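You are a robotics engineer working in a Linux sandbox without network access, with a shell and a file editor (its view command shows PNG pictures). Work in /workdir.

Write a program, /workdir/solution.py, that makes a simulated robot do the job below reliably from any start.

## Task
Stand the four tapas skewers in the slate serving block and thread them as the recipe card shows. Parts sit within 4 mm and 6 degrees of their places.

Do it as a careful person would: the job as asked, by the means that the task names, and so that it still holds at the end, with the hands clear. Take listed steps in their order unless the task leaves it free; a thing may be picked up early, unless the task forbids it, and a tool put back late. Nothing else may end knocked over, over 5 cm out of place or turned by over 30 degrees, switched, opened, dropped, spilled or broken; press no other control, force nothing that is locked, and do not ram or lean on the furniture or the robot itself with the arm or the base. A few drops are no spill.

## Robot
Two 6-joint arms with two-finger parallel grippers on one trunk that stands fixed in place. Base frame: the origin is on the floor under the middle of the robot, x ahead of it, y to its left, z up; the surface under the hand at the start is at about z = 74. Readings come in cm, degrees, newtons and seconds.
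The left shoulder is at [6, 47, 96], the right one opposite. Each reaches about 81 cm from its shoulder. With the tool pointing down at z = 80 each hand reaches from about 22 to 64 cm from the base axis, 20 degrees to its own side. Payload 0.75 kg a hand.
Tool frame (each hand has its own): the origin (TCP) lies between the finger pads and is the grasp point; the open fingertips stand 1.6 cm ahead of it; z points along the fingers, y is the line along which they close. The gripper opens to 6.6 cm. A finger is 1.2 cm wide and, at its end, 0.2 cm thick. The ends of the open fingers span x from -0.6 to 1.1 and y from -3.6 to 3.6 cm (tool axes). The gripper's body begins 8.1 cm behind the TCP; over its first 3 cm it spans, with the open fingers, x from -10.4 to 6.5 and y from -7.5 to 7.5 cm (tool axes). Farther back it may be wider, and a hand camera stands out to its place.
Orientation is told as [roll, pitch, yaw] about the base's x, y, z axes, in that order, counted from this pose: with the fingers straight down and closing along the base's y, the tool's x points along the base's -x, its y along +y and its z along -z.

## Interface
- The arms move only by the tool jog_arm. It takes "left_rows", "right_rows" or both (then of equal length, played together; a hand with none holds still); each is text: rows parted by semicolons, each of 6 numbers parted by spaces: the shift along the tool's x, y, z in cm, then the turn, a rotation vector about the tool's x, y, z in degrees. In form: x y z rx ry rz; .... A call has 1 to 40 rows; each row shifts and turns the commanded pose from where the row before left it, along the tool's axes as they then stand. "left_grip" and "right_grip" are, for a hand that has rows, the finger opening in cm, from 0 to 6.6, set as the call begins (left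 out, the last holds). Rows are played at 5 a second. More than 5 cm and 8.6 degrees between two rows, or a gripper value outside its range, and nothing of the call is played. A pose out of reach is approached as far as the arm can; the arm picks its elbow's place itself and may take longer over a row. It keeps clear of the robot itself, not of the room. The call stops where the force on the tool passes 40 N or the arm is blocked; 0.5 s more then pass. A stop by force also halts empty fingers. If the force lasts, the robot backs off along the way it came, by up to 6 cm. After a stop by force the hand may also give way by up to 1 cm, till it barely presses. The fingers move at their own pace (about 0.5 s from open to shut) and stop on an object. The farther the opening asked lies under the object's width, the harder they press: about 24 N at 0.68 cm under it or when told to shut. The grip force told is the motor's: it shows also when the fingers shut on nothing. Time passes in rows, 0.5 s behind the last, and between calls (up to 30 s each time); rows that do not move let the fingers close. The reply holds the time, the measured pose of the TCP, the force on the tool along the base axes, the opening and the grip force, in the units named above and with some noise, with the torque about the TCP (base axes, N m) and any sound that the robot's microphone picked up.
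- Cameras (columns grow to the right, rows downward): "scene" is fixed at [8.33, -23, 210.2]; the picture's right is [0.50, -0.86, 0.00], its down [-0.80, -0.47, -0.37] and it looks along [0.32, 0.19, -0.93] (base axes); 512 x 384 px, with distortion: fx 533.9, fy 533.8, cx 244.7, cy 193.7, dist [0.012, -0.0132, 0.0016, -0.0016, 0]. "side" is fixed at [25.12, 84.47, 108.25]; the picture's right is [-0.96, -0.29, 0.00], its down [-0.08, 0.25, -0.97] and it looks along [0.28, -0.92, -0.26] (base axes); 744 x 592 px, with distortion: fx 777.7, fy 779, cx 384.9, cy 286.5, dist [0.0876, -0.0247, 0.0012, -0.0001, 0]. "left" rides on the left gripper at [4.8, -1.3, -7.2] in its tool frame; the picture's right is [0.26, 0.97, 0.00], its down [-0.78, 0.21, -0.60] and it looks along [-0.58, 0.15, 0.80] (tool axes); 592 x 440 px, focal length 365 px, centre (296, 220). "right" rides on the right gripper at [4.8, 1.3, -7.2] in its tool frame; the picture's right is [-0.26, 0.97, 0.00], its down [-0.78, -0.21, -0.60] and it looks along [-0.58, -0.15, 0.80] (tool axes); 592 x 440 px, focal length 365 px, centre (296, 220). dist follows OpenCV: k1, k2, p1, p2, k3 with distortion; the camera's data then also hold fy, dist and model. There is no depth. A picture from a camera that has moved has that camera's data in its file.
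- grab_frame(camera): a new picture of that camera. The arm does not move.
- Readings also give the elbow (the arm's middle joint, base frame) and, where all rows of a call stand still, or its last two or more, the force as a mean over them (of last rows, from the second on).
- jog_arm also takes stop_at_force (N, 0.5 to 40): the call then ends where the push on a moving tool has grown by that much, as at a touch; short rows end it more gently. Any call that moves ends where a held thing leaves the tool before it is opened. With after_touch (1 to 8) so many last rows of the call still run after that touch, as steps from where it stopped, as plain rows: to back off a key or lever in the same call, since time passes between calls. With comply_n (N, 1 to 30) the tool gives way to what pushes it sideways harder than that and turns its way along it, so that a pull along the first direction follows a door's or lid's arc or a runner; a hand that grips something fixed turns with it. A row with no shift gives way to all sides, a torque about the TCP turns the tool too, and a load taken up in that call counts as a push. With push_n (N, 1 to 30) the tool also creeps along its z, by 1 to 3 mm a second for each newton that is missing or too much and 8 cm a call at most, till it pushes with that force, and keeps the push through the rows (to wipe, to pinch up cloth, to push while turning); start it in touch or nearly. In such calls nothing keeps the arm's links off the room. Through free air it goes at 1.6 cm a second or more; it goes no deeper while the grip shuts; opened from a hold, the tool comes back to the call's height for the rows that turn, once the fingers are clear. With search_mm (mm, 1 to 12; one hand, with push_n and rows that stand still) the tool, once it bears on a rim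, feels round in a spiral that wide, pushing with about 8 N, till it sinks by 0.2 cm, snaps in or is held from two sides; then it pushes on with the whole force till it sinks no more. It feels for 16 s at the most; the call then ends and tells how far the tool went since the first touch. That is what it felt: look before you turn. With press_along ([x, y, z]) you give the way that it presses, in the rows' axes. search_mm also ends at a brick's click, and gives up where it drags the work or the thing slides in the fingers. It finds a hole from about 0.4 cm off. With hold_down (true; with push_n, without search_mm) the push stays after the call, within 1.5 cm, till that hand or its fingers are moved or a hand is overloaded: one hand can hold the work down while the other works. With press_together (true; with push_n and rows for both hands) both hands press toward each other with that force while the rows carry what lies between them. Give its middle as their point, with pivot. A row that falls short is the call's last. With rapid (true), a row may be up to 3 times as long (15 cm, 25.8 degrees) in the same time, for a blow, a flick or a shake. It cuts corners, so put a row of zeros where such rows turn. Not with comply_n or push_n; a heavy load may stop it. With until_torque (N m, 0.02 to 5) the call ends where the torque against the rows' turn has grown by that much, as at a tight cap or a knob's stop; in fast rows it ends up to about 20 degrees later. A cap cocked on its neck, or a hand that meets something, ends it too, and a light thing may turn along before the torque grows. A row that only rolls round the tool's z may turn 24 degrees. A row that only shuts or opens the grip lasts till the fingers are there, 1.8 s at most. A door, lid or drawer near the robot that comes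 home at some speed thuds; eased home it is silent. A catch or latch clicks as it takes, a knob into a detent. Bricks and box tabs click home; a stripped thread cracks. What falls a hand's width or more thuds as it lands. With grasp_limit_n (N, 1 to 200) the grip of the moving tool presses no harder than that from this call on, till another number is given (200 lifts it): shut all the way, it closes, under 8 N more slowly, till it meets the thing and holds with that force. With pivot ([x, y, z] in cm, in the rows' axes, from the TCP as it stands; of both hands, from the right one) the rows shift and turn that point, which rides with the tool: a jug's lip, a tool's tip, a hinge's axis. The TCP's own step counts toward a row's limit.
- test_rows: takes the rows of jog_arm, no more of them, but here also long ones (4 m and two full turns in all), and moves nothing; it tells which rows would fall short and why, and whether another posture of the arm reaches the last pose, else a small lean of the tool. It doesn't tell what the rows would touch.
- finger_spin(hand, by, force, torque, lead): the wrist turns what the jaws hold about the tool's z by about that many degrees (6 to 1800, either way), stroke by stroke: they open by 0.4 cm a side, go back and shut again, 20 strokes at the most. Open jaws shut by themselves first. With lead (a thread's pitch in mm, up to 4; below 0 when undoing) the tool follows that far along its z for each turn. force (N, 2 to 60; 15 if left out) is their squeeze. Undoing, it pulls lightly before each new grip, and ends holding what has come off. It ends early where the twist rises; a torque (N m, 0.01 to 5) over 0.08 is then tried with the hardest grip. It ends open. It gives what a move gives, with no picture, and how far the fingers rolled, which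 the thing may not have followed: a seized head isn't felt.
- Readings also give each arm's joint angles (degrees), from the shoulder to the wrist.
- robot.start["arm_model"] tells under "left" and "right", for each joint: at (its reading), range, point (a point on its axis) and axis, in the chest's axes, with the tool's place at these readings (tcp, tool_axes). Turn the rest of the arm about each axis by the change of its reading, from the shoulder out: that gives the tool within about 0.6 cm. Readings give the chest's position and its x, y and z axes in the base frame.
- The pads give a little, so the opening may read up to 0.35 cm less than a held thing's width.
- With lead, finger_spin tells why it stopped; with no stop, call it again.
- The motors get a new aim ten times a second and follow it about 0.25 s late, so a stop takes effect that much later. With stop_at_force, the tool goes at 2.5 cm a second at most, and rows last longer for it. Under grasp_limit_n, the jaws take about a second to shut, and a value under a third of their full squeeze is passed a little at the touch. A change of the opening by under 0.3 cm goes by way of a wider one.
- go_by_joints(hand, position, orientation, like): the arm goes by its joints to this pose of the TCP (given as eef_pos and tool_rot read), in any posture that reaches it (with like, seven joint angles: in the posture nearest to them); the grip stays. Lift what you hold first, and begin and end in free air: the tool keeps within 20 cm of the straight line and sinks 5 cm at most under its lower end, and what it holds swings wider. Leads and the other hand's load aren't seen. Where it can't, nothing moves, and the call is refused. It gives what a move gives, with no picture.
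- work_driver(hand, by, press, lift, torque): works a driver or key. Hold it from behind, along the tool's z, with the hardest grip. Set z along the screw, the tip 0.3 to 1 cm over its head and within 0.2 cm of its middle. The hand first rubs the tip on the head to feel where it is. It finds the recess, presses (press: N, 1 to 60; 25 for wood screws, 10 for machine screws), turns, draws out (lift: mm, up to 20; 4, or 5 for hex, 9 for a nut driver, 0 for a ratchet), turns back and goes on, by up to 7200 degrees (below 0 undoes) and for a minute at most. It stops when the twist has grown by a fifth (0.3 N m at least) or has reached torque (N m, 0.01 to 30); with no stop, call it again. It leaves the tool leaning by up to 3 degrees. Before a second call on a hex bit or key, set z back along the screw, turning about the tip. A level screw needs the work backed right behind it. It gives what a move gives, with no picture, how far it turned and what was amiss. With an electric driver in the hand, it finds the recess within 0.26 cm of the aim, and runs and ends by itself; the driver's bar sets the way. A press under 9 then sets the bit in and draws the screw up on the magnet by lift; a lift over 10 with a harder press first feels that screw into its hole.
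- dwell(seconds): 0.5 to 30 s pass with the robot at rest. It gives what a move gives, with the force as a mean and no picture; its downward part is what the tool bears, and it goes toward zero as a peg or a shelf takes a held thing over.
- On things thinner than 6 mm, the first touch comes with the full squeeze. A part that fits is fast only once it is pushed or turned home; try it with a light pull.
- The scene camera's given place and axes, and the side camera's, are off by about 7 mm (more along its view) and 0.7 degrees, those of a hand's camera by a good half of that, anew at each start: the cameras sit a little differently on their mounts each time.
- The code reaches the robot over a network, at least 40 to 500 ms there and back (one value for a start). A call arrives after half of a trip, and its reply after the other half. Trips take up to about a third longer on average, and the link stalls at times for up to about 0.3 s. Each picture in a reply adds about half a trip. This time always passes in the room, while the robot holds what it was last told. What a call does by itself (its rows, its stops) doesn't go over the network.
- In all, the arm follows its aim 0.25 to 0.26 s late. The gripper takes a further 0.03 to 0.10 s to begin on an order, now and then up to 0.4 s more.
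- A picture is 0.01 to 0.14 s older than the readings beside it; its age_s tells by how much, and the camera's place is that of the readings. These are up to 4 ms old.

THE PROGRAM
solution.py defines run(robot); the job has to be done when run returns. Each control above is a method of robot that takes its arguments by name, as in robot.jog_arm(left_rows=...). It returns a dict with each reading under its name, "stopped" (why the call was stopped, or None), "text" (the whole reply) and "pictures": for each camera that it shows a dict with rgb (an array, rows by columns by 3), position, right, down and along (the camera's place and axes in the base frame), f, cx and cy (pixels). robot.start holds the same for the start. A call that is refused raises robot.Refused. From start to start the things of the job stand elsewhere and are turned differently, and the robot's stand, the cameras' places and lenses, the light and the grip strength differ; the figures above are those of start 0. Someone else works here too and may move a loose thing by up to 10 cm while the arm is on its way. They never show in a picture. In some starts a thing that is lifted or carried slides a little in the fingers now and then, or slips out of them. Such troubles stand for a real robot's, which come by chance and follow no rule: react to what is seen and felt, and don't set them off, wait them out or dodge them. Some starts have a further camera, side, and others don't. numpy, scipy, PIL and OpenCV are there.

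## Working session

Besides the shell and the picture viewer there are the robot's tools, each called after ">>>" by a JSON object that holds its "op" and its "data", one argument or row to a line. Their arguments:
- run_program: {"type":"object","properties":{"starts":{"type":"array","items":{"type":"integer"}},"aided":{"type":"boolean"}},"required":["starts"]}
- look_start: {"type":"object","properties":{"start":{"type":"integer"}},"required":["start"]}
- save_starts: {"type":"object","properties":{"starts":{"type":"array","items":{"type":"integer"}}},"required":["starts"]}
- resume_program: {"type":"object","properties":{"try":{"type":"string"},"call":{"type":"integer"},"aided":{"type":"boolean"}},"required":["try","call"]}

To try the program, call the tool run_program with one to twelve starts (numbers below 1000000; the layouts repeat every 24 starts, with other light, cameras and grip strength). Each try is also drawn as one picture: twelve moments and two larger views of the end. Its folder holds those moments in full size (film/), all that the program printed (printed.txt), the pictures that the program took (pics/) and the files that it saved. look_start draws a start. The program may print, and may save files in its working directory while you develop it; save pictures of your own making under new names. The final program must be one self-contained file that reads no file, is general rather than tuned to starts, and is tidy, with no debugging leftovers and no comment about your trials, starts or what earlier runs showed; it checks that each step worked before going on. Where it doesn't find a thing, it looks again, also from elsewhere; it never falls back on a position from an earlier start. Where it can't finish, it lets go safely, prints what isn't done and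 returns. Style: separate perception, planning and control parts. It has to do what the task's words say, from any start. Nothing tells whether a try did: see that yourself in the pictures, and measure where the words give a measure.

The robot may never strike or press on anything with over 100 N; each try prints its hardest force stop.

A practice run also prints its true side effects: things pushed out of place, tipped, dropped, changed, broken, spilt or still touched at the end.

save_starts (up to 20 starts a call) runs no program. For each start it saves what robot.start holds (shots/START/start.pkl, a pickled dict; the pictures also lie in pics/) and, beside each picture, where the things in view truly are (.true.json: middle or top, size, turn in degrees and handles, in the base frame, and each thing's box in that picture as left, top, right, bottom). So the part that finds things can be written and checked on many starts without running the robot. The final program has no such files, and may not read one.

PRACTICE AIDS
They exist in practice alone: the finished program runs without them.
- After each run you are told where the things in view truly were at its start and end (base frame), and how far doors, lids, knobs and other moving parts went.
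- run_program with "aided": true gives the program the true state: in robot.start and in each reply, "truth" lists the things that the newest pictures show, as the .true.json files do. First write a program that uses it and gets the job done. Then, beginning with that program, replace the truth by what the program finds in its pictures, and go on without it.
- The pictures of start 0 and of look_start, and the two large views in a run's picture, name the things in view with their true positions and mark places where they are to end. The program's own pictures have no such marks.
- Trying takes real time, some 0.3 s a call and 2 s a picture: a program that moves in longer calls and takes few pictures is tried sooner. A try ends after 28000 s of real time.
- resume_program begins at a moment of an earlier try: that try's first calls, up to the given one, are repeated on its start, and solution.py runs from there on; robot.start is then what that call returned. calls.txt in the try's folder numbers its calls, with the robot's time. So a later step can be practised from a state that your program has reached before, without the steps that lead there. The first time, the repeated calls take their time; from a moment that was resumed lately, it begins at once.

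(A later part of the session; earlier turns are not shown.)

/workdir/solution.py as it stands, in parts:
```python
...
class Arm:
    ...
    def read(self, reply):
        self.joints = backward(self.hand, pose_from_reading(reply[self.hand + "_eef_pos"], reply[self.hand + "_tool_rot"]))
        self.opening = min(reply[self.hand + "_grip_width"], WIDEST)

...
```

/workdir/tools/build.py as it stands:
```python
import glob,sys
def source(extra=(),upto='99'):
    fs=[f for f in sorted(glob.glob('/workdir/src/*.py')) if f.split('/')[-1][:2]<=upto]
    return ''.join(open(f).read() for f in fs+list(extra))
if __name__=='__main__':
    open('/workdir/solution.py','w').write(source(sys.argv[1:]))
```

```bash
cd /workdir && python3 tools/build.py && python3 - <<'EOF'
import ast,re,collections
src=open('solution.py').read(); tree=ast.parse(src)
names=collections.Counter(re.findall(r'[A-Za-z_][A-Za-z_0-9]*',src))
defs=[]
for n in ast.walk(tree):
    if isinstance(n,(ast.FunctionDef,ast.ClassDef)): defs.append(n.name)
    if isinstance(n,ast.Name) and isinstance(n.ctx,ast.Store): defs.append(n.id)
    if isinstance(n,ast.Attribute) and isinstance(n.ctx,ast.Store): defs.append(n.attr)
    if isinstance(n,ast.arg): defs.append(n.arg)
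    if isinstance(n,(ast.Import,ast.ImportFrom)): defs+= [a.asname or a.name for a in n.names]
print('used once:',sorted({d for d in defs if names[d]<2}))
for f in ast.walk(tree):
    if isinstance(f,ast.FunctionDef):
        loads={n.id for n in ast.walk(f) if isinstance(n,ast.Name) and isinstance(n.ctx,ast.Load)}
        st={n.id for n in ast.walk(f) if isinstance(n,ast.Name) and isinstance(n.ctx,ast.Store)}|{a.arg for a in f.args.args}
        u=st-loads-{'_','self'}
        if u: print(f.name,u)
print('longest',max(len(l) for l in src.splitlines()),'lines',src.count('\n'))
print([l for l in src.splitlines() if re.search(r'open\(|pickle|truth|debug|TODO|trial|layout|imwrite',l)])
EOF
sed -n 1,30p solution.py; cat src/39_table.py
```

```text
used once: ['run']
longest 129 lines 2684
['    trial, shifts = Thing(thing.name, thing.pose), {}', '        sightings = [sight_edges(view, outline(thing.shape, trial.pose, view, bodies), max(2.0, reach * scale),', '        trial.pose = pivot @ nudge(values[:6]) @ relative', '    shown = [(view, outline(thing.shape, trial.pose, view, bodies)) for view in views]', '    edges = np.concatenate([edges_shown(trial, view, lines, shifts[view]) for view, lines in shown])', '    colour = np.concatenate([colour_shown(trial, view, lines, shifts[view]) for view, lines in shown])', '    return Fit(trial.pose, edges.sum() / (len(edges) + 3), colour.sum() / (len(colour) + 1))', '        errors = settle(lambda trial: misses(view, inverse(calibration.nominal_mount @ nudge(trial)), sighting),', '    def residuals(trial):', '        pose, rows = origin @ flat_nudge(trial[:, :3]), []', '            errors = trial[:, 3 + number * count:][:, :count]', '        trials = [fit(resting(guess, slabs) if anew else guess, views, leeway(tilt, 10.0, 0.5, 0.5),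 1.0 * anew, bodies,', '        best = max([best] + [judge(name, trial, views, bodies, slabs, known) for trial in trials], key=merit_of)', '        promise = max(trial.edges * min(1.0, trial.colour / 0.25) for trial in trials)']
"""Stands four tapas skewers in the slate serving block and threads them layer by layer, as the recipe card shows.

Perception fits models of the things to pictures, and calibrates each arm and its camera on the block.
Planning chooses the next thing, the hand, the grasp, the vantages and a free way.
Control makes each move by sight, checks its outcome and looks at things again after any setback.
"""

import copy
import itertools
from collections import Counter, namedtuple

import cv2
import numpy as np
from scipy.spatial import ConvexHull, KDTree
from scipy.spatial.transform import Rotation

# =============================================================================
# Geometry: rigid frames (4 x 4 matrices; cm and radians) and the arm's linkage
# =============================================================================

UP = np.array([0.0, 0.0, 1.0])
HANDS = ("left", "right")
TOOL_DOWN = np.diag([-1.0, 1.0, -1.0])
SHOULDER = {"left": np.array([6.0, 47.0, 96.0]), "right": np.array([6.0, -47.0, 96.0])}
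UPPER_ARM = np.array([5.955, 0.0, 30.0])
FOREARM = 30.0
HAND_LENGTH = 19.974
LINK_TO_TOOL = np.array([[0.0, 0.0, 1.0], [0.0, 1.0, 0.0], [-1.0, 0.0, 0.0]])




# =============================================================================
# Perception: keeping track of everything on the table
# =============================================================================

class Table:
    """What is known of the slabs, of the loose things and of the stack in each of the block's holes."""

    def __init__(self, slabs):
        self.slabs, self.unsure = slabs, set(slabs)
        self.block, self.rack, self.card = (next(slab for slab in slabs if slab.name == name)
                                            for name in ("block", "rack", "card"))
        self.loose, self.held = [], None
        self.stacks = [[] for _ in BLOCK_HOLES]

    def things(self, but=()):
        return [thing for thing in self.slabs + self.loose + sum(self.stacks, []) if thing not in but]

    def around(self, thing):
        """The bodies that may hide a thing."""
        reach = 12.0 + thing.shape.extent * (thing.name in SLABS)
        return bodies_of([other for other in self.things(but=[thing])
                          if near(other, place(thing.pose), other.shape.extent + reach)])

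    def missing(self):
        """How many things of each kind are not accounted for."""
        known = self.things(but=self.unsure) + [self.held] * (self.held is not None)
        return (Counter(sum(RECIPE, ())) + Counter(slab.name for slab in self.slabs)
                - Counter(thing.name for thing in known))

    def open_holes(self):
        """The holes that still lack the lowest unfinished layer."""
        layer = min(len(stack) for stack in self.stacks)
        return [hole for hole, stack in enumerate(self.stacks) if len(stack) == layer < len(RECIPE)]

    def next_on(self, hole):
        """The thing that belongs in a hole next, posed as it will sit there."""
        names = [layer[hole] for layer in RECIPE[:len(self.stacks[hole]) + 1]]
        halves = [COLLAR_TOP] + [SHAPES[name].half[2] for name in names[1:]]
        height = COLLAR_IN_BLOCK + sum(halves[:-1]) + sum(halves[1:])
        return Thing(names[-1], self.block.pose @ frame((BLOCK_HOLES[hole], 0.0, height)))

    def foreseen(self, layers, but=None):
        """The table as it will be with so many layers done and one thing out of the way."""
        later = copy.copy(self)
        done = sum(RECIPE[:layers], ())
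        later.loose = [thing for thing in self.loose if thing.name not in done and thing is not but]
        later.stacks = [[thing for thing in stack if thing is not but] for stack in self.stacks]
        for hole, stack in enumerate(later.stacks):
            while len(stack) < layers:
                stack.append(later.next_on(hole))
        return later

    def take(self, thing):
        for group in [self.loose] + self.stacks:
            if thing in group:
                group.remove(thing)
        self.held = thing

    def put(self, pose, hole):
        self.held.pose, self.held.put_aside = pose, hole is None
        (self.loose if hole is None else self.stacks[hole]).append(self.held)
        self.held = None

    def update(self, views):
        """Checks the known things that the views show, and searches the views for the missing ones."""
        for slab in self.slabs:
            self.locate(slab, views)
        self.loose = [thing for thing in self.loose if self.confirm(thing, views, self.follow) is not False]
        if self.block not in self.unsure:
            self.check_stacks(views)
        self.loose += find_skewers(views, self.things(), self.missing())
        self.loose += find_pieces(views, self.things(), self.missing())

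    def locate(self, slab, views):
        """Fits a slab to the views where it was, or else wherever it has got to."""
        if share_in_sight(slab, views) < 0.5 and slab not in self.unsure:
            return
        others = [other for other in self.slabs if other is not slab and other not in self.unsure]
        best = fit_slab(slab, views, bodies_of(others))
        if best.edges < SLAB_EDGES:
            guesses = [Thing(slab.name, pose) for pose in slab_guesses(views, slab.name, 4, bodies_of(others))]
            least = 0.3 if slab is self.card else 0.6
            fits = [fit_slab(guess, views, bodies_of(others)) for guess in guesses if share_in_sight(guess, views) > least
                    and not any(near(other, place(guess.pose), 5.0) for other in others)]
            best = max([best] + fits, key=lambda found: found.edges)
        if best.edges < SLAB_EDGES:
            self.unsure.add(slab)
            return
        self.unsure.discard(slab)
        pose = best.pose
        if pose[:3, 0] @ slab.pose[:3, 0] < 0.0:
            pose = pose @ frame(rotation=about(2, np.pi))
        for thing in sum(self.stacks, []) if slab is self.block else ():
            thing.pose = pose @ inverse(slab.pose) @ thing.pose
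        slab.pose = pose

    def confirm(self, thing, views, check, least=LIKELY):
        """Whether a check finds a thing at its place; None if the views do not show that place well."""
        bodies = self.around(thing)
        views = [view for view in best_views(views, thing, bodies) if view.scale(place(thing.pose)) > 7.0
                 and len(outline(thing.shape, thing.pose, view, bodies).points) > 15]
        if len(views) < 2:
            return None
        found = check(thing, views, bodies)
        if found.merit > least:
            thing.pose = found.thing.pose
        return bool(found.merit > least)

    def follow(self, thing, views, bodies):
        """The find of a loose thing at or near its believed place."""
        found = fit(thing, views, leeway(3.0, 5.0, 0.5, 0.2), 0.8, bodies)
        finds = [judge(thing.name, found, views, bodies, self.slabs)] if is_lying(thing) else []
        if thing.name in PIECES:
            finds.append(identify(thing.name, place(thing.pose), views, self.things(but=[thing]), known=True))
        elif not is_lying(thing):
            finds += [fit_seated(guess, views, bodies) for guess in (thing, Thing(thing.name, found.pose))]
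        return max(finds, key=merit_of)

    def check_stacks(self, views):
        """Takes from each stack what is no longer on top of it, or adds what has plainly fallen into place."""
        for hole, stack in enumerate(self.stacks):
            while stack and self.confirm(stack[-1], views, fit_seated) is False:
                stack.pop()
            while len(stack) < len(RECIPE):
                expected = self.next_on(hole)
                if not self.missing()[expected.name] or not self.confirm(expected, views, fit_seated, PLAIN):
                    break
                stack.append(expected)
            if len(stack) > 1:
                self.confirm(stack[0], views, fit_seated)


def first_impression(views, choice):
    """The table with its slabs where distant views suggest; the choice is among the likeliest places of the block."""
    block = Thing("block", slab_guesses(views, "block", choice + 1)[choice])
    return Table([block, find_card(views)] + [Thing(name, pose) for name, count in (("rack", 1), ("board", 2))
                                              for pose in slab_guesses(views, name, count)])
```

```bash
cd /workdir && cp -r src keep/src_032 && python3 tools/build.py dev/record.py dev/trace.py && python3 -c "
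import ast;ast.parse(open('solution.py').read());print('ok')" && grep -c "still_straight" solution.py
```

```text
ok
2
```

>>> {"op": "run_program", "data": {
  "starts": [72015,72039,72001,72025,72002,72000,72008,72010,72016,72012,72005,72009]
}}

```text
start 72015: the program ran to its end; ended at 1779 s after 906 calls; force stops 0; side effects: none; picture: runs/032_start72015/film.png
truly, at the start (base frame, cm): slate serving block middle [59.1, 7.8, 75.7], turned -44.0 degrees; tapas skewer middle [53.7, -11.3, 80.9], turned -84.0 degrees; chorizo slice middle [38.7, 11.7, 74.6], turned -142.0 degrees; manchego cube middle [48.9, 46.9, 75.0], turned -5.0 degrees; green olive middle [62.7, 23.6, 75.2], turned 116.0 degrees; tapas skewer middle [57.8, -10.8, 80.9], turned -84.0 degrees; gherkin chunk middle [62.0, -36.9, 74.9], turned -58.0 degrees; pearl onion middle [64.2, -30.1, 74.9], turned 36.0 degrees; cherry tomato middle [36.6, -10.0, 75.2], turned -44.0 degrees; tapas skewer middle [62.0, -10.4, 80.9], turned -84.0 degrees; chorizo slice middle [35.0, 25.0, 74.6], turned 3.0 degrees; manchego cube middle [56.7, 45.5, 75.0], turned -30.0 degrees; green olive middle [36.4, 33.0, 75.2], turned 82.0 degrees; tapas skewer middle [66.2, -9.9, 80.9], turned -84.0 degrees; gherkin chunk middle [37.7, -33.4, 74.9], turned -46.0 degrees; pearl onion middle [43.3, -24.9, 76.1], turned 48.0 degrees
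truly, at the end (base frame, cm): slate serving block middle [59.1, 7.8, 75.7], turned -44.0 degrees; tapas skewer middle [65.6, 1.5, 81.5], turned 122.0 degrees; chorizo slice middle [61.3, 5.7, 80.0], turned 126.0 degrees; manchego cube middle [52.7, 14.1, 81.7], turned -44.0 degrees; green olive middle [61.4, 5.7, 83.9], turned 123.0 degrees; tapas skewer middle [61.3, 5.7, 81.5], turned -171.0 degrees; gherkin chunk middle [57.0, 9.8, 80.3], turned 168.0 degrees; pearl onion middle [57.1, 9.9, 82.1], turned -121.0 degrees; cherry tomato middle [65.5, 1.6, 84.3], turned 25.0 degrees; tapas skewer middle [57.0, 9.9, 81.5], turned -117.0 degrees; chorizo slice middle [52.6, 14.0, 80.0], turned 20.0 degrees; manchego cube middle [61.3, 5.7, 81.7], turned -134.0 degrees; green olive middle [52.8, 14.0, 83.9], turned 16.0 degrees; tapas skewer middle [52.7, 14.0, 81.5], turned -109.0 degrees; gherkin chunk middle [65.7, 1.6, 80.3], turned 57.0 degrees; pearl onion middle [65.7, 1.5, 82.1], turned 106.0 degrees
The skewer did not go straight into place; trying again.
The skewer did not go straight into place; trying again.
The skewer did not go straight into place; trying again.
The skewer did not go straight into place; trying again.
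Hole 1: done.
Hole 2: done.
Hole 3: done.
Hole 4: done.

start 72039: the program ran to its end; ended at 1712 s after 827 calls; force stops 0; side effects: none; picture: runs/032_start72039/film.png
truly, at the start (base frame, cm): slate serving block middle [59.1, 7.8, 75.7], turned -44.0 degrees; tapas skewer middle [53.7, -11.3, 80.9], turned -84.0 degrees; chorizo slice middle [38.7, 11.7, 74.6], turned -142.0 degrees; manchego cube middle [48.9, 46.9, 75.0], turned -5.0 degrees; green olive middle [62.7, 23.6, 75.2], turned 116.0 degrees; tapas skewer middle [57.8, -10.8, 80.9], turned -84.0 degrees; gherkin chunk middle [62.0, -36.9, 74.9], turned -58.0 degrees; pearl onion middle [64.2, -30.1, 74.9], turned 36.0 degrees; cherry tomato middle [36.6, -10.0, 75.2], turned -44.0 degrees; tapas skewer middle [62.0, -10.4, 80.9], turned -84.0 degrees; chorizo slice middle [35.0, 25.0, 74.6], turned 3.0 degrees; manchego cube middle [56.7, 45.5, 75.0], turned -30.0 degrees; green olive middle [36.4, 33.0, 75.2], turned 82.0 degrees; tapas skewer middle [66.2, -9.9, 80.9], turned -84.0 degrees; gherkin chunk middle [37.7, -33.4, 74.9], turned -46.0 degrees; pearl onion middle [43.3, -24.9, 76.1], turned 48.0 degrees
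truly, at the end (base frame, cm): slate serving block middle [59.1, 7.8, 75.7], turned -44.0 degrees; tapas skewer middle [65.6, 1.5, 81.5], turned 137.0 degrees; chorizo slice middle [61.2, 5.7, 80.0], turned 135.0 degrees; manchego cube middle [52.6, 14.0, 81.7], turned -44.0 degrees; green olive middle [61.3, 5.8, 83.9], turned 123.0 degrees; tapas skewer middle [61.2, 5.7, 81.5], turned -167.0 degrees; gherkin chunk middle [56.9, 10.0, 80.3], turned 176.0 degrees; pearl onion middle [56.9, 10.0, 82.1], turned -90.0 degrees; cherry tomato middle [65.5, 1.6, 84.3], turned 21.0 degrees; tapas skewer middle [56.9, 9.8, 81.5], turned -119.0 degrees; chorizo slice middle [52.7, 14.0, 80.0], turned 68.0 degrees; manchego cube middle [61.2, 5.8, 81.7], turned -134.0 degrees; green olive middle [52.6, 14.0, 83.9], turned 28.0 degrees; tapas skewer middle [52.6, 14.0, 81.5], turned -107.0 degrees; gherkin chunk middle [65.5, 1.6, 80.3], turned 113.0 degrees; pearl onion middle [65.5, 1.5, 82.1], turned 133.0 degrees
The skewer did not go straight into place; trying again.
Hole 1: done.
Hole 2: done.
Hole 3: done.
Hole 4: done.

start 72001: the program ran to its end; ended at 1520 s after 789 calls; force stops 0; side effects: none; picture: runs/032_start72001/film.png
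truly, at the start (base frame, cm): slate serving block middle [58.8, -8.7, 75.7], turned 24.0 degrees; tapas skewer middle [45.7, -21.5, 80.9], turned -90.0 degrees; chorizo slice middle [62.1, 19.5, 75.5], turned 135.0 degrees; manchego cube middle [55.8, 18.8, 76.2], turned 154.0 degrees; green olive middle [63.7, 29.8, 75.2], turned -58.0 degrees; tapas skewer middle [49.9, -21.5, 80.9], turned -90.0 degrees; gherkin chunk middle [39.7, -44.3, 74.9], turned -161.0 degrees; pearl onion middle [37.5, -4.7, 74.9], turned -141.0 degrees; cherry tomato middle [37.8, -22.3, 75.2], turned 21.0 degrees; tapas skewer middle [54.1, -21.5, 80.9], turned -90.0 degrees; chorizo slice middle [41.2, 6.2, 74.6], turned 148.0 degrees; manchego cube middle [59.2, 13.1, 75.0], turned -157.0 degrees; green olive middle [43.9, 33.4, 75.2], turned 149.0 degrees; tapas skewer middle [58.3, -21.5, 80.9], turned -90.0 degrees; gherkin chunk middle [64.8, -41.8, 74.9], turned -18.0 degrees; pearl onion middle [50.7, -28.8, 76.1], turned -149.0 degrees
truly, at the end (base frame, cm): slate serving block middle [58.8, -8.7, 75.7], turned 24.0 degrees; tapas skewer middle [56.1, -10.0, 81.5], turned -16.0 degrees; chorizo slice middle [56.0, -10.0, 80.0], turned 110.0 degrees; manchego cube middle [67.1, -4.8, 81.7], turned -60.0 degrees; green olive middle [67.2, -4.7, 83.9], turned 62.0 degrees; tapas skewer middle [50.6, -12.4, 81.5], turned 7.0 degrees; gherkin chunk middle [50.5, -12.5, 80.3], turned -38.0 degrees; pearl onion middle [61.9, -7.9, 82.1], turned -75.0 degrees; cherry tomato middle [50.7, -12.5, 84.3], turned 34.0 degrees; tapas skewer middle [67.2, -4.9, 81.5], turned -163.0 degrees; chorizo slice middle [67.1, -4.9, 80.1], turned -179.0 degrees; manchego cube middle [56.1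, -10.1, 81.7], turned 24.0 degrees; green olive middle [56.1, -9.9, 83.9], turned -3.0 degrees; tapas skewer middle [61.8, -7.8, 81.5], turned -147.0 degrees; gherkin chunk middle [61.6, -7.8, 80.3], turned 21.0 degrees; pearl onion middle [50.5, -12.5, 82.1], turned -125.0 degrees
Setback: the gherkin has moved.
Hole 1: done.
Hole 2: NOT DONE, the skewer is crooked.
Hole 3: done.
Hole 4: done.

start 72025: the program ran to its end; ended at 1402 s after 742 calls; force stops 0; side effects: none; picture: runs/032_start72025/film.png
truly, at the start (base frame, cm): slate serving block middle [58.8, -8.7, 75.7], turned 24.0 degrees; tapas skewer middle [45.7, -21.5, 80.9], turned -90.0 degrees; chorizo slice middle [62.1, 19.5, 75.5], turned 135.0 degrees; manchego cube middle [55.8, 18.8, 76.2], turned 154.0 degrees; green olive middle [63.7, 29.8, 75.2], turned -58.0 degrees; tapas skewer middle [49.9, -21.5, 80.9], turned -90.0 degrees; gherkin chunk middle [39.7, -44.3, 74.9], turned -161.0 degrees; pearl onion middle [37.5, -4.7, 74.9], turned -141.0 degrees; cherry tomato middle [37.8, -22.3, 75.2], turned 21.0 degrees; tapas skewer middle [54.1, -21.5, 80.9], turned -90.0 degrees; chorizo slice middle [41.2, 6.2, 74.6], turned 148.0 degrees; manchego cube middle [59.2, 13.1, 75.0], turned -157.0 degrees; green olive middle [43.9, 33.4, 75.2], turned 149.0 degrees; tapas skewer middle [58.3, -21.5, 80.9], turned -90.0 degrees; gherkin chunk middle [64.8, -41.8, 74.9], turned -18.0 degrees; pearl onion middle [50.7, -28.8, 76.1], turned -149.0 degrees
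truly, at the end (base frame, cm): slate serving block middle [58.8, -8.7, 75.7], turned 24.0 degrees; tapas skewer middle [56.1, -10.0, 81.5], turned -46.0 degrees; chorizo slice middle [56.1, -9.9, 80.0], turned 108.0 degrees; manchego cube middle [56.1, -10.1, 81.7], turned 114.0 degrees; green olive middle [67.1, -5.0, 83.9], turned 25.0 degrees; tapas skewer middle [50.6, -12.5, 81.5], turned -13.0 degrees; gherkin chunk middle [50.7, -12.5, 80.3], turned -96.0 degrees; pearl onion middle [61.7, -7.6, 82.1], turned -79.0 degrees; cherry tomato middle [50.5, -12.6, 84.3], turned 15.0 degrees; tapas skewer middle [67.1, -5.1, 81.5], turned -156.0 degrees; chorizo slice middle [67.1, -5.2, 80.0], turned 170.0 degrees; manchego cube middle [67.1, -5.1, 81.7], turned 24.0 degrees; green olive middle [56.1, -10.0, 83.9], turned 2.0 degrees; tapas skewer middle [61.6, -7.5, 81.5], turned -145.0 degrees; gherkin chunk middle [61.6, -7.6, 80.3], turned 48.0 degrees; pearl onion middle [50.6, -12.4, 82.1], turned -138.0 degrees
The olive did not go straight into place; trying again.
Hole 1: done.
Hole 2: done.
Hole 3: done.
Hole 4: done.

start 72002: the program ran to its end; ended at 1593 s after 835 calls; force stops 0; side effects: none; picture: runs/032_start72002/film.png
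truly, at the start (base frame, cm): slate serving block middle [58.5, 9.9, 75.7], turned 172.0 degrees; tapas skewer middle [38.8, -3.8, 80.9], turned -111.0 degrees; chorizo slice middle [66.2, 34.6, 75.8], turned 119.0 degrees; manchego cube middle [73.5, 38.5, 75.0], turned -153.0 degrees; green olive middle [40.8, 26.8, 75.2], turned -42.0 degrees; tapas skewer middle [42.7, -5.2, 80.9], turned -111.0 degrees; gherkin chunk middle [40.4, -28.4, 74.9], turned 163.0 degrees; pearl onion middle [62.8, -29.5, 74.9], turned -80.0 degrees; cherry tomato middle [50.7, -27.9, 75.2], turned 107.0 degrees; tapas skewer middle [46.6, -6.7, 80.9], turned -111.0 degrees; chorizo slice middle [55.6, 18.9, 74.6], turned 90.0 degrees; manchego cube middle [50.5, 38.3, 75.0], turned 118.0 degrees; green olive middle [46.0, 48.2, 75.2], turned -162.0 degrees; tapas skewer middle [50.6, -8.2, 80.9], turned -111.0 degrees; gherkin chunk middle [64.3, -10.6, 74.9], turned -107.0 degrees; pearl onion middle [51.0, -18.4, 76.1], turned -33.0 degrees
truly, at the end (base frame, cm): slate serving block middle [58.5, 9.9, 75.7], turned 172.0 degrees; tapas skewer middle [55.5, 10.4, 81.5], turned -144.0 degrees; chorizo slice middle [61.3, 9.5, 80.0], turned 31.0 degrees; manchego cube middle [61.3, 9.6, 81.7], turned 171.0 degrees; green olive middle [61.3, 9.6, 83.9], turned 151.0 degrees; tapas skewer middle [61.4, 9.5, 81.5], turned -67.0 degrees; gherkin chunk middle [67.3, 8.7, 80.3], turned -49.0 degrees; pearl onion middle [55.6, 10.4, 82.1], turned 149.0 degrees; cherry tomato middle [67.3, 8.6, 84.3], turned 12.0 degrees; tapas skewer middle [67.4, 8.6, 81.5], turned -63.0 degrees; chorizo slice middle [49.4, 11.3, 80.0], turned 33.0 degrees; manchego cube middle [49.6, 11.2,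 81.7], turned -8.0 degrees; green olive middle [49.6, 11.2, 83.9], turned 130.0 degrees; tapas skewer middle [49.5, 11.2, 81.5], turned -167.0 degrees; gherkin chunk middle [55.4, 10.4, 80.3], turned 107.0 degrees; pearl onion middle [67.4, 8.6, 82.1], turned 50.0 degrees
The chorizo did not go straight into place; trying again.
Setback: the manchego has moved.
The olive did not go straight into place; trying again.
Hole 1: done.
Hole 2: done.
Hole 3: done.
Hole 4: done.

start 72000: the program ran to its end; ended at 1345 s after 723 calls; force stops 0; side effects: none; picture: runs/032_start72000/film.png
truly, at the start (base frame, cm): slate serving block middle [59.1, 4.5, 75.7], turned 114.0 degrees; tapas skewer middle [43.3, -17.0, 80.9], turned -94.0 degrees; chorizo slice middle [34.4, 7.6, 74.6], turned 29.0 degrees; manchego cube middle [61.0, 37.6, 75.0], turned -8.0 degrees; green olive middle [42.9, 35.8, 76.4], turned -137.0 degrees; tapas skewer middle [47.5, -17.3, 80.9], turned -94.0 degrees; gherkin chunk middle [63.8, -38.6, 74.9], turned -1.0 degrees; pearl onion middle [63.7, -16.0, 74.9], turned -155.0 degrees; cherry tomato middle [37.7, -28.6, 75.2], turned 135.0 degrees; tapas skewer middle [51.7, -17.6, 80.9], turned -94.0 degrees; chorizo slice middle [43.4, 13.9, 74.6], turned 120.0 degrees; manchego cube middle [66.3, 31.8, 75.0], turned 180.0 degrees; green olive middle [45.1, 1.2, 75.2], turned -32.0 degrees; tapas skewer middle [55.8, -17.9, 80.9], turned -94.0 degrees; gherkin chunk middle [52.7, -42.1, 74.9], turned 100.0 degrees; pearl onion middle [42.2, -3.2, 74.9], turned -116.0 degrees
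truly, at the end (base frame, cm): slate serving block middle [59.1, 4.5, 75.7], turned 114.0 degrees; tapas skewer middle [55.4, 12.7, 81.5], turned -144.0 degrees; chorizo slice middle [60.3, 1.8, 80.0], turned -57.0 degrees; manchego cube middle [60.3, 1.7, 81.7], turned 23.0 degrees; green olive middle [60.3, 1.8, 83.9], turned 42.0 degrees; tapas skewer middle [60.3, 1.8, 81.5], turned -156.0 degrees; gherkin chunk middle [62.9, -3.6, 80.3], turned -46.0 degrees; pearl onion middle [62.7, -3.8, 82.1], turned 160.0 degrees; cherry tomato middle [62.8, -3.8, 84.3], turned 0.0 degrees; tapas skewer middle [57.9, 7.2, 81.5], turned -152.0 degrees; chorizo slice middle [55.4, 12.7, 80.0], turned 164.0 degrees; manchego cube middle [55.5, 12.8, 81.7], turned 115.0 degrees; green olive middle [55.4, 12.7, 83.9], turned -35.0 degrees; tapas skewer middle [62.8, -3.7, 81.5], turned -151.0 degrees; gherkin chunk middle [58.0, 7.2, 80.3], turned 32.0 degrees; pearl onion middle [57.9, 7.3, 82.1], turned -120.0 degrees
The skewer did not go straight into place; trying again.
Setback: the onion is not where it was.
The onion did not go straight into place; trying again.
Hole 1: done.
Hole 2: done.
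Hole 3: done.
Hole 4: done.

start 72008: the program ran to its end; ended at 1794 s after 867 calls; force stops 0; side effects: none; picture: runs/032_start72008/film.png
truly, at the start (base frame, cm): slate serving block middle [36.3, -16.3, 75.7], turned -90.0 degrees; tapas skewer middle [47.4, -27.8, 80.9], turned -87.0 degrees; chorizo slice middle [32.3, 21.6, 74.6], turned 109.0 degrees; manchego cube middle [68.0, 14.7, 75.0], turned -54.0 degrees; green olive middle [62.9, 15.2, 75.2], turned -140.0 degrees; tapas skewer middle [51.6, -27.6, 80.9], turned -87.0 degrees; gherkin chunk middle [62.2, -8.1, 74.9], turned -35.0 degrees; pearl onion middle [36.2, -34.6, 74.9], turned -134.0 degrees; cherry tomato middle [47.1, -50.9, 75.2], turned -12.0 degrees; tapas skewer middle [55.8, -27.3, 80.9], turned -87.0 degrees; chorizo slice middle [44.1, 2.6, 74.6], turned -159.0 degrees; manchego cube middle [39.0, 27.0, 75.0], turned -40.0 degrees; green olive middle [52.2, 28.5, 75.2], turned 177.0 degrees; tapas skewer middle [60.0, -27.1, 80.9], turned -87.0 degrees; gherkin chunk middle [67.2, -18.8, 74.9], turned -17.0 degrees; pearl onion middle [43.5, -21.6, 74.9], turned 79.0 degrees
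truly, at the end (base frame, cm): slate serving block middle [36.3, -16.3, 75.7], turned -90.0 degrees; tapas skewer middle [36.4, -7.3, 81.5], turned -119.0 degrees; chorizo slice middle [36.4, -7.4, 80.0], turned -102.0 degrees; manchego cube middle [36.2, -19.3, 81.7], turned 90.0 degrees; green olive middle [36.5, -7.3, 83.9], turned 179.0 degrees; tapas skewer middle [36.2, -25.3, 81.5], turned -152.0 degrees; gherkin chunk middle [36.4, -13.3, 80.3], turned 123.0 degrees; pearl onion middle [36.2, -25.3, 82.1], turned -106.0 degrees; cherry tomato middle [36.2, -13.4, 84.3], turned 47.0 degrees; tapas skewer middle [36.3, -13.3, 81.5], turned 138.0 degrees; chorizo slice middle [36.3, -19.3, 80.0], turned 162.0 degrees; manchego cube middle [36.3, -7.3, 81.7], turned -1.0 degrees; green olive middle [36.3, -19.2, 83.9], turned -103.0 degrees; tapas skewer middle [36.3, -19.3, 81.5], turned -51.0 degrees; gherkin chunk middle [36.2, -25.4, 80.3], turned 109.0 degrees; pearl onion middle [36.3, -13.4, 82.1], turned 109.0 degrees
The skewer did not go straight into place; trying again.
The skewer did not go straight into place; trying again.
The skewer did not go straight into place; trying again.
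The skewer did not go straight into place; trying again.
The skewer did not go straight into place; trying again.
The skewer did not go straight into place; trying again.
Setback: the skewer does not go into its place.
The skewer did not go straight into place; trying again.
The skewer did not go straight into place; trying again.
Setback: a skewer in the block cannot be made out.
Setback: a skewer in the block cannot be made out.
Hole 1: done.
Hole 2: done.
Hole 3: done.
Hole 4: done.

start 72010: the program ran to its end; ended at 1591 s after 699 calls; force stops 0; side effects: none; picture: runs/032_start72010/film.png
truly, at the start (base frame, cm): slate serving block middle [43.0, -1.4, 75.7], turned -143.0 degrees; tapas skewer middle [42.5, -21.8, 80.9], turned -71.0 degrees; chorizo slice middle [45.1, 17.1, 75.8], turned -58.0 degrees; manchego cube middle [60.7, 28.4, 75.0], turned -30.0 degrees; green olive middle [34.0, 17.5, 76.4], turned 134.0 degrees; tapas skewer middle [46.5, -20.5, 80.9], turned -71.0 degrees; gherkin chunk middle [62.5, -13.8, 74.9], turned -154.0 degrees; pearl onion middle [66.9, -25.5, 74.9], turned -64.0 degrees; cherry tomato middle [63.9, -35.0, 75.2], turned -28.0 degrees; tapas skewer middle [50.5, -19.2, 80.9], turned -71.0 degrees; chorizo slice middle [64.0, -5.6, 74.6], turned 142.0 degrees; manchego cube middle [68.1, 8.7, 75.0], turned 124.0 degrees; green olive middle [57.1, 17.8, 75.0], turned -76.0 degrees; tapas skewer middle [54.5, -17.8, 80.9], turned -71.0 degrees; gherkin chunk middle [55.0, -37.4, 76.1], turned 168.0 degrees; pearl onion middle [43.7, -49.8, 74.9], turned -147.0 degrees
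truly, at the end (base frame, cm): slate serving block middle [43.0, -1.4, 75.7], turned -143.0 degrees; tapas skewer middle [45.4, 0.4, 81.5], turned -75.0 degrees; chorizo slice middle [50.2, 3.9, 80.0], turned -71.0 degrees; manchego cube middle [50.1, 3.9, 81.7], turned -53.0 degrees; green olive middle [40.5, -3.3, 83.9], turned 92.0 degrees; tapas skewer middle [35.8, -6.9, 81.5], turned -51.0 degrees; gherkin chunk middle [45.4, 0.3, 80.3], turned -80.0 degrees; pearl onion middle [45.3, 0.3, 82.1], turned -43.0 degrees; cherry tomato middle [45.4, 0.4, 84.3], turned 11.0 degrees; tapas skewer middle [50.2, 3.9, 81.5], turned -144.0 degrees; chorizo slice middle [40.5, -3.3, 80.0], turned -142.0 degrees; manchego cube middle [40.5, -3.2, 81.7], turned -143.0 degrees; green olive middle [50.1, 3.9, 83.9], turned 21.0 degrees; tapas skewer middle [40.6, -3.2, 81.5], turned -154.0 degrees; gherkin chunk middle [35.9, -7.0, 80.3], turned -124.0 degrees; pearl onion middle [35.8, -7.0, 82.1], turned -71.0 degrees
The skewer did not go straight into place; trying again.
Hole 1: done.
Hole 2: done.
Hole 3: done.
Hole 4: done.

start 72016: the program ran to its end; ended at 1484 s after 702 calls; force stops 0; side effects: none; picture: runs/032_start72016/film.png
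truly, at the start (base frame, cm): slate serving block middle [51.2, -19.1, 75.7], turned -87.0 degrees; tapas skewer middle [44.2, -36.1, 80.9], turned -94.0 degrees; chorizo slice middle [27.9, 10.6, 74.6], turned 91.0 degrees; manchego cube middle [52.8, 20.6, 75.0], turned 67.0 degrees; green olive middle [42.4, -4.6, 75.2], turned 140.0 degrees; tapas skewer middle [48.4, -36.4, 80.9], turned -94.0 degrees; gherkin chunk middle [66.1, -21.8, 74.9], turned 100.0 degrees; pearl onion middle [66.9, -28.1, 74.9], turned -27.0 degrees; cherry tomato middle [55.6, -62.1, 75.2], turned 66.0 degrees; tapas skewer middle [52.6, -36.7, 80.9], turned -94.0 degrees; chorizo slice middle [66.4, -10.4, 74.6], turned -107.0 degrees; manchego cube middle [62.0, -0.7, 75.0], turned 126.0 degrees; green olive middle [48.3, -4.5, 75.0], turned -166.0 degrees; tapas skewer middle [56.8, -36.9, 80.9], turned -94.0 degrees; gherkin chunk middle [32.6, -56.3, 74.9], turned -126.0 degrees; pearl onion middle [37.1, -26.2, 74.9], turned -31.0 degrees
truly, at the end (base frame, cm): slate serving block middle [51.2, -19.1, 75.7], turned -87.0 degrees; tapas skewer middle [51.3, -22.1, 81.5], turned 132.0 degrees; chorizo slice middle [51.2, -22.1, 80.0], turned 17.0 degrees; manchego cube middle [50.7, -10.2, 81.7], turned -86.0 degrees; green olive middle [51.3, -22.1, 83.9], turned 163.0 degrees; tapas skewer middle [51.7, -28.1, 81.5], turned -109.0 degrees; gherkin chunk middle [51.0, -16.2, 80.3], turned 83.0 degrees; pearl onion middle [51.7, -28.1, 82.1], turned -65.0 degrees; cherry tomato middle [50.9, -16.2, 84.3], turned 101.0 degrees; tapas skewer middle [51.1, -16.1, 81.5], turned -127.0 degrees; chorizo slice middle [50.7, -10.2, 80.0], turned -176.0 degrees; manchego cube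 middle [51.2, -22.2, 81.7], turned 3.0 degrees; green olive middle [50.8, -10.0, 83.9], turned 124.0 degrees; tapas skewer middle [50.7, -10.1, 81.5], turned -155.0 degrees; gherkin chunk middle [51.6, -28.3, 80.3], turned 156.0 degrees; pearl onion middle [51.0, -16.1, 82.1], turned -56.0 degrees
Setback: the onion has moved.
Hole 1: done.
Hole 2: done.
Hole 3: done.
Hole 4: done.

start 72012: the program ran to its end; ended at 1222 s after 657 calls; force stops 0; side effects: none; picture: runs/032_start72012/film.png
truly, at the start (base frame, cm): slate serving block middle [55.3, 0.3, 75.7], turned -133.0 degrees; tapas skewer middle [46.2, -17.1, 80.9], turned -91.0 degrees; chorizo slice middle [24.1, 23.4, 74.6], turned 49.0 degrees; manchego cube middle [38.1, 12.7, 75.0], turned 111.0 degrees; green olive middle [65.8, 33.9, 75.2], turned 89.0 degrees; tapas skewer middle [50.4, -17.1, 80.9], turned -91.0 degrees; gherkin chunk middle [39.9, -37.0, 74.9], turned -67.0 degrees; pearl onion middle [64.2, -21.6, 74.9], turned -19.0 degrees; cherry tomato middle [36.2, -9.8, 75.2], turned 137.0 degrees; tapas skewer middle [54.6, -17.2, 80.9], turned -91.0 degrees; chorizo slice middle [59.6, 17.0, 74.6], turned 27.0 degrees; manchego cube middle [59.4, 35.4, 76.2], turned 21.0 degrees; green olive middle [64.5, 39.8, 75.2], turned -172.0 degrees; tapas skewer middle [58.8, -17.3, 80.9], turned -91.0 degrees; gherkin chunk middle [46.0, -28.2, 76.1], turned -90.0 degrees; pearl onion middle [67.5, -32.8, 74.9], turned 67.0 degrees
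truly, at the end (base frame, cm): slate serving block middle [55.3, 0.3, 75.7], turned -133.0 degrees; tapas skewer middle [49.1, -6.3, 81.5], turned -121.0 degrees; chorizo slice middle [61.5, 6.8, 80.0], turned -133.0 degrees; manchego cube middle [61.4, 6.8, 81.7], turned -133.0 degrees; green olive middle [53.3, -1.9, 83.9], turned 21.0 degrees; tapas skewer middle [61.5, 6.8, 81.5], turned 96.0 degrees; gherkin chunk middle [57.2, 2.5, 80.3], turned 107.0 degrees; pearl onion middle [49.1, -6.4, 82.1], turned -28.0 degrees; cherry tomato middle [57.3, 2.5, 84.3], turned 136.0 degrees; tapas skewer middle [57.3, 2.5, 81.5], turned -136.0 degrees; chorizo slice middle [53.2, -1.9, 80.0], turned -13.0 degrees; manchego cube middle [53.2, -2.0, 81.7], turned -43.0 degrees; green olive middle [61.6, 6.9, 83.9], turned 115.0 degrees; tapas skewer middle [53.3, -2.0, 81.5], turned -73.0 degrees; gherkin chunk middle [49.1, -6.4, 80.3], turned -70.0 degrees; pearl onion middle [57.2, 2.6, 82.1], turned 55.0 degrees
Hole 1: done.
Hole 2: done.
Hole 3: done.
Hole 4: done.

start 72005: the program ran to its end; ended at 1637 s after 702 calls; force stops 0; side effects: none; picture: runs/032_start72005/film.png
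truly, at the start (base frame, cm): slate serving block middle [52.3, 2.8, 75.7], turned 93.0 degrees; tapas skewer middle [45.8, -16.2, 80.9], turned -81.0 degrees; chorizo slice middle [36.1, 34.9, 74.6], turned 45.0 degrees; manchego cube middle [38.6, 9.4, 75.0], turned -92.0 degrees; green olive middle [53.1, 42.0, 75.2], turned -74.0 degrees; tapas skewer middle [49.9, -15.6, 80.9], turned -81.0 degrees; gherkin chunk middle [46.2, -40.2, 74.9], turned 100.0 degrees; pearl onion middle [40.4, -12.2, 74.9], turned 177.0 degrees; cherry tomato middle [36.5, -22.2, 75.2], turned 37.0 degrees; tapas skewer middle [54.1, -14.9, 80.9], turned -81.0 degrees; chorizo slice middle [43.0, 0.2, 74.6], turned 145.0 degrees; manchego cube middle [61.9, -2.5, 75.0], turned 4.0 degrees; green olive middle [36.9, 21.2, 75.2], turned 51.0 degrees; tapas skewer middle [58.2, -14.3, 80.9], turned -81.0 degrees; gherkin chunk middle [62.2, -40.8, 74.9], turned 136.0 degrees; pearl onion middle [59.2, -25.5, 76.1], turned 126.0 degrees
truly, at the end (base frame, cm): slate serving block middle [52.3, 2.8, 75.7], turned 93.0 degrees; tapas skewer middle [52.6, -0.1, 81.5], turned -40.0 degrees; chorizo slice middle [51.8, 11.8, 80.0], turned 38.0 degrees; manchego cube middle [51.7, 11.7, 81.7], turned 3.0 degrees; green olive middle [51.8, 11.9, 83.9], turned -151.0 degrees; tapas skewer middle [52.2, 5.9, 81.5], turned -157.0 degrees; gherkin chunk middle [52.2, 5.8, 80.3], turned -25.0 degrees; pearl onion middle [52.2, 5.8, 82.1], turned -138.0 degrees; cherry tomato middle [52.9, -6.1, 84.3], turned -134.0 degrees; tapas skewer middle [52.8, -6.1, 81.5], turned -106.0 degrees; chorizo slice middle [52.6, 0.0, 80.0], turned 145.0 degrees; manchego cube middle [52.5, 0.0, 81.7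], turned 3.0 degrees; green olive middle [52.5, -0.1, 83.9], turned -95.0 degrees; tapas skewer middle [51.8, 11.8, 81.5], turned -123.0 degrees; gherkin chunk middle [52.9, -6.2, 80.3], turned 159.0 degrees; pearl onion middle [52.8, -6.0, 82.1], turned 149.0 degrees
The skewer did not go straight into place; trying again.
Setback: the chorizo has moved.
Hole 1: done.
Hole 2: done.
Hole 3: done.
Hole 4: done.

start 72009: the program ran to its end; ended at 1338 s after 672 calls; force stops 0; side effects: none; picture: runs/032_start72009/film.png
truly, at the start (base frame, cm): slate serving block middle [46.2, 4.5, 75.7], turned -7.0 degrees; tapas skewer middle [56.5, -24.3, 80.9], turned -85.0 degrees; chorizo slice middle [59.1, -12.1, 74.6], turned 175.0 degrees; manchego cube middle [39.0, 20.4, 75.0], turned -69.0 degrees; green olive middle [44.7, 20.0, 76.4], turned -174.0 degrees; tapas skewer middle [60.7, -23.9, 80.9], turned -85.0 degrees; gherkin chunk middle [41.9, -13.1, 74.9], turned -91.0 degrees; pearl onion middle [51.4, -15.2, 74.9], turned -12.0 degrees; cherry tomato middle [59.9, -6.7, 75.2], turned 78.0 degrees; tapas skewer middle [64.9, -23.6, 80.9], turned -85.0 degrees; chorizo slice middle [39.5, 30.5, 74.6], turned 70.0 degrees; manchego cube middle [45.0, -4.3, 75.0], turned -132.0 degrees; green olive middle [65.0, 27.3, 75.2], turned 140.0 degrees; tapas skewer middle [69.1, -23.2, 80.9], turned -85.0 degrees; gherkin chunk middle [39.3, -20.9, 74.9], turned 4.0 degrees; pearl onion middle [35.8, -32.7, 74.9], turned -111.0 degrees
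truly, at the end (base frame, cm): slate serving block middle [46.2, 4.5, 75.7], turned -7.0 degrees; tapas skewer middle [43.2, 4.9, 81.5], turned -99.0 degrees; chorizo slice middle [37.1, 5.5, 80.0], turned -161.0 degrees; manchego cube middle [49.1, 4.1, 81.7], turned -97.0 degrees; green olive middle [37.1, 5.6, 83.9], turned 167.0 degrees; tapas skewer middle [37.2, 5.6, 81.5], turned -67.0 degrees; gherkin chunk middle [43.1, 4.8, 80.3], turned -29.0 degrees; pearl onion middle [43.2, 4.9, 82.1], turned 10.0 degrees; cherry tomato middle [55.1, 3.4, 84.3], turned 78.0 degrees; tapas skewer middle [49.1, 4.2, 81.5], turned -156.0 degrees; chorizo slice middle [49.0, 4.3, 80.0], turned -13.0 degrees; manchego cube middle [37.2, 5.6, 81.7], turned -98.0 degrees; green olive middle [49.1, 4.2, 83.9], turned 132.0 degrees; tapas skewer middle [55.1, 3.5, 81.5], turned -78.0 degrees; gherkin chunk middle [55.1, 3.5, 80.3], turned 159.0 degrees; pearl onion middle [55.0, 3.5, 82.1], turned 101.0 degrees
Setback: the right arm found no free way.
Hole 1: done.
Hole 2: done.
Hole 3: done.
Hole 4: done.
```

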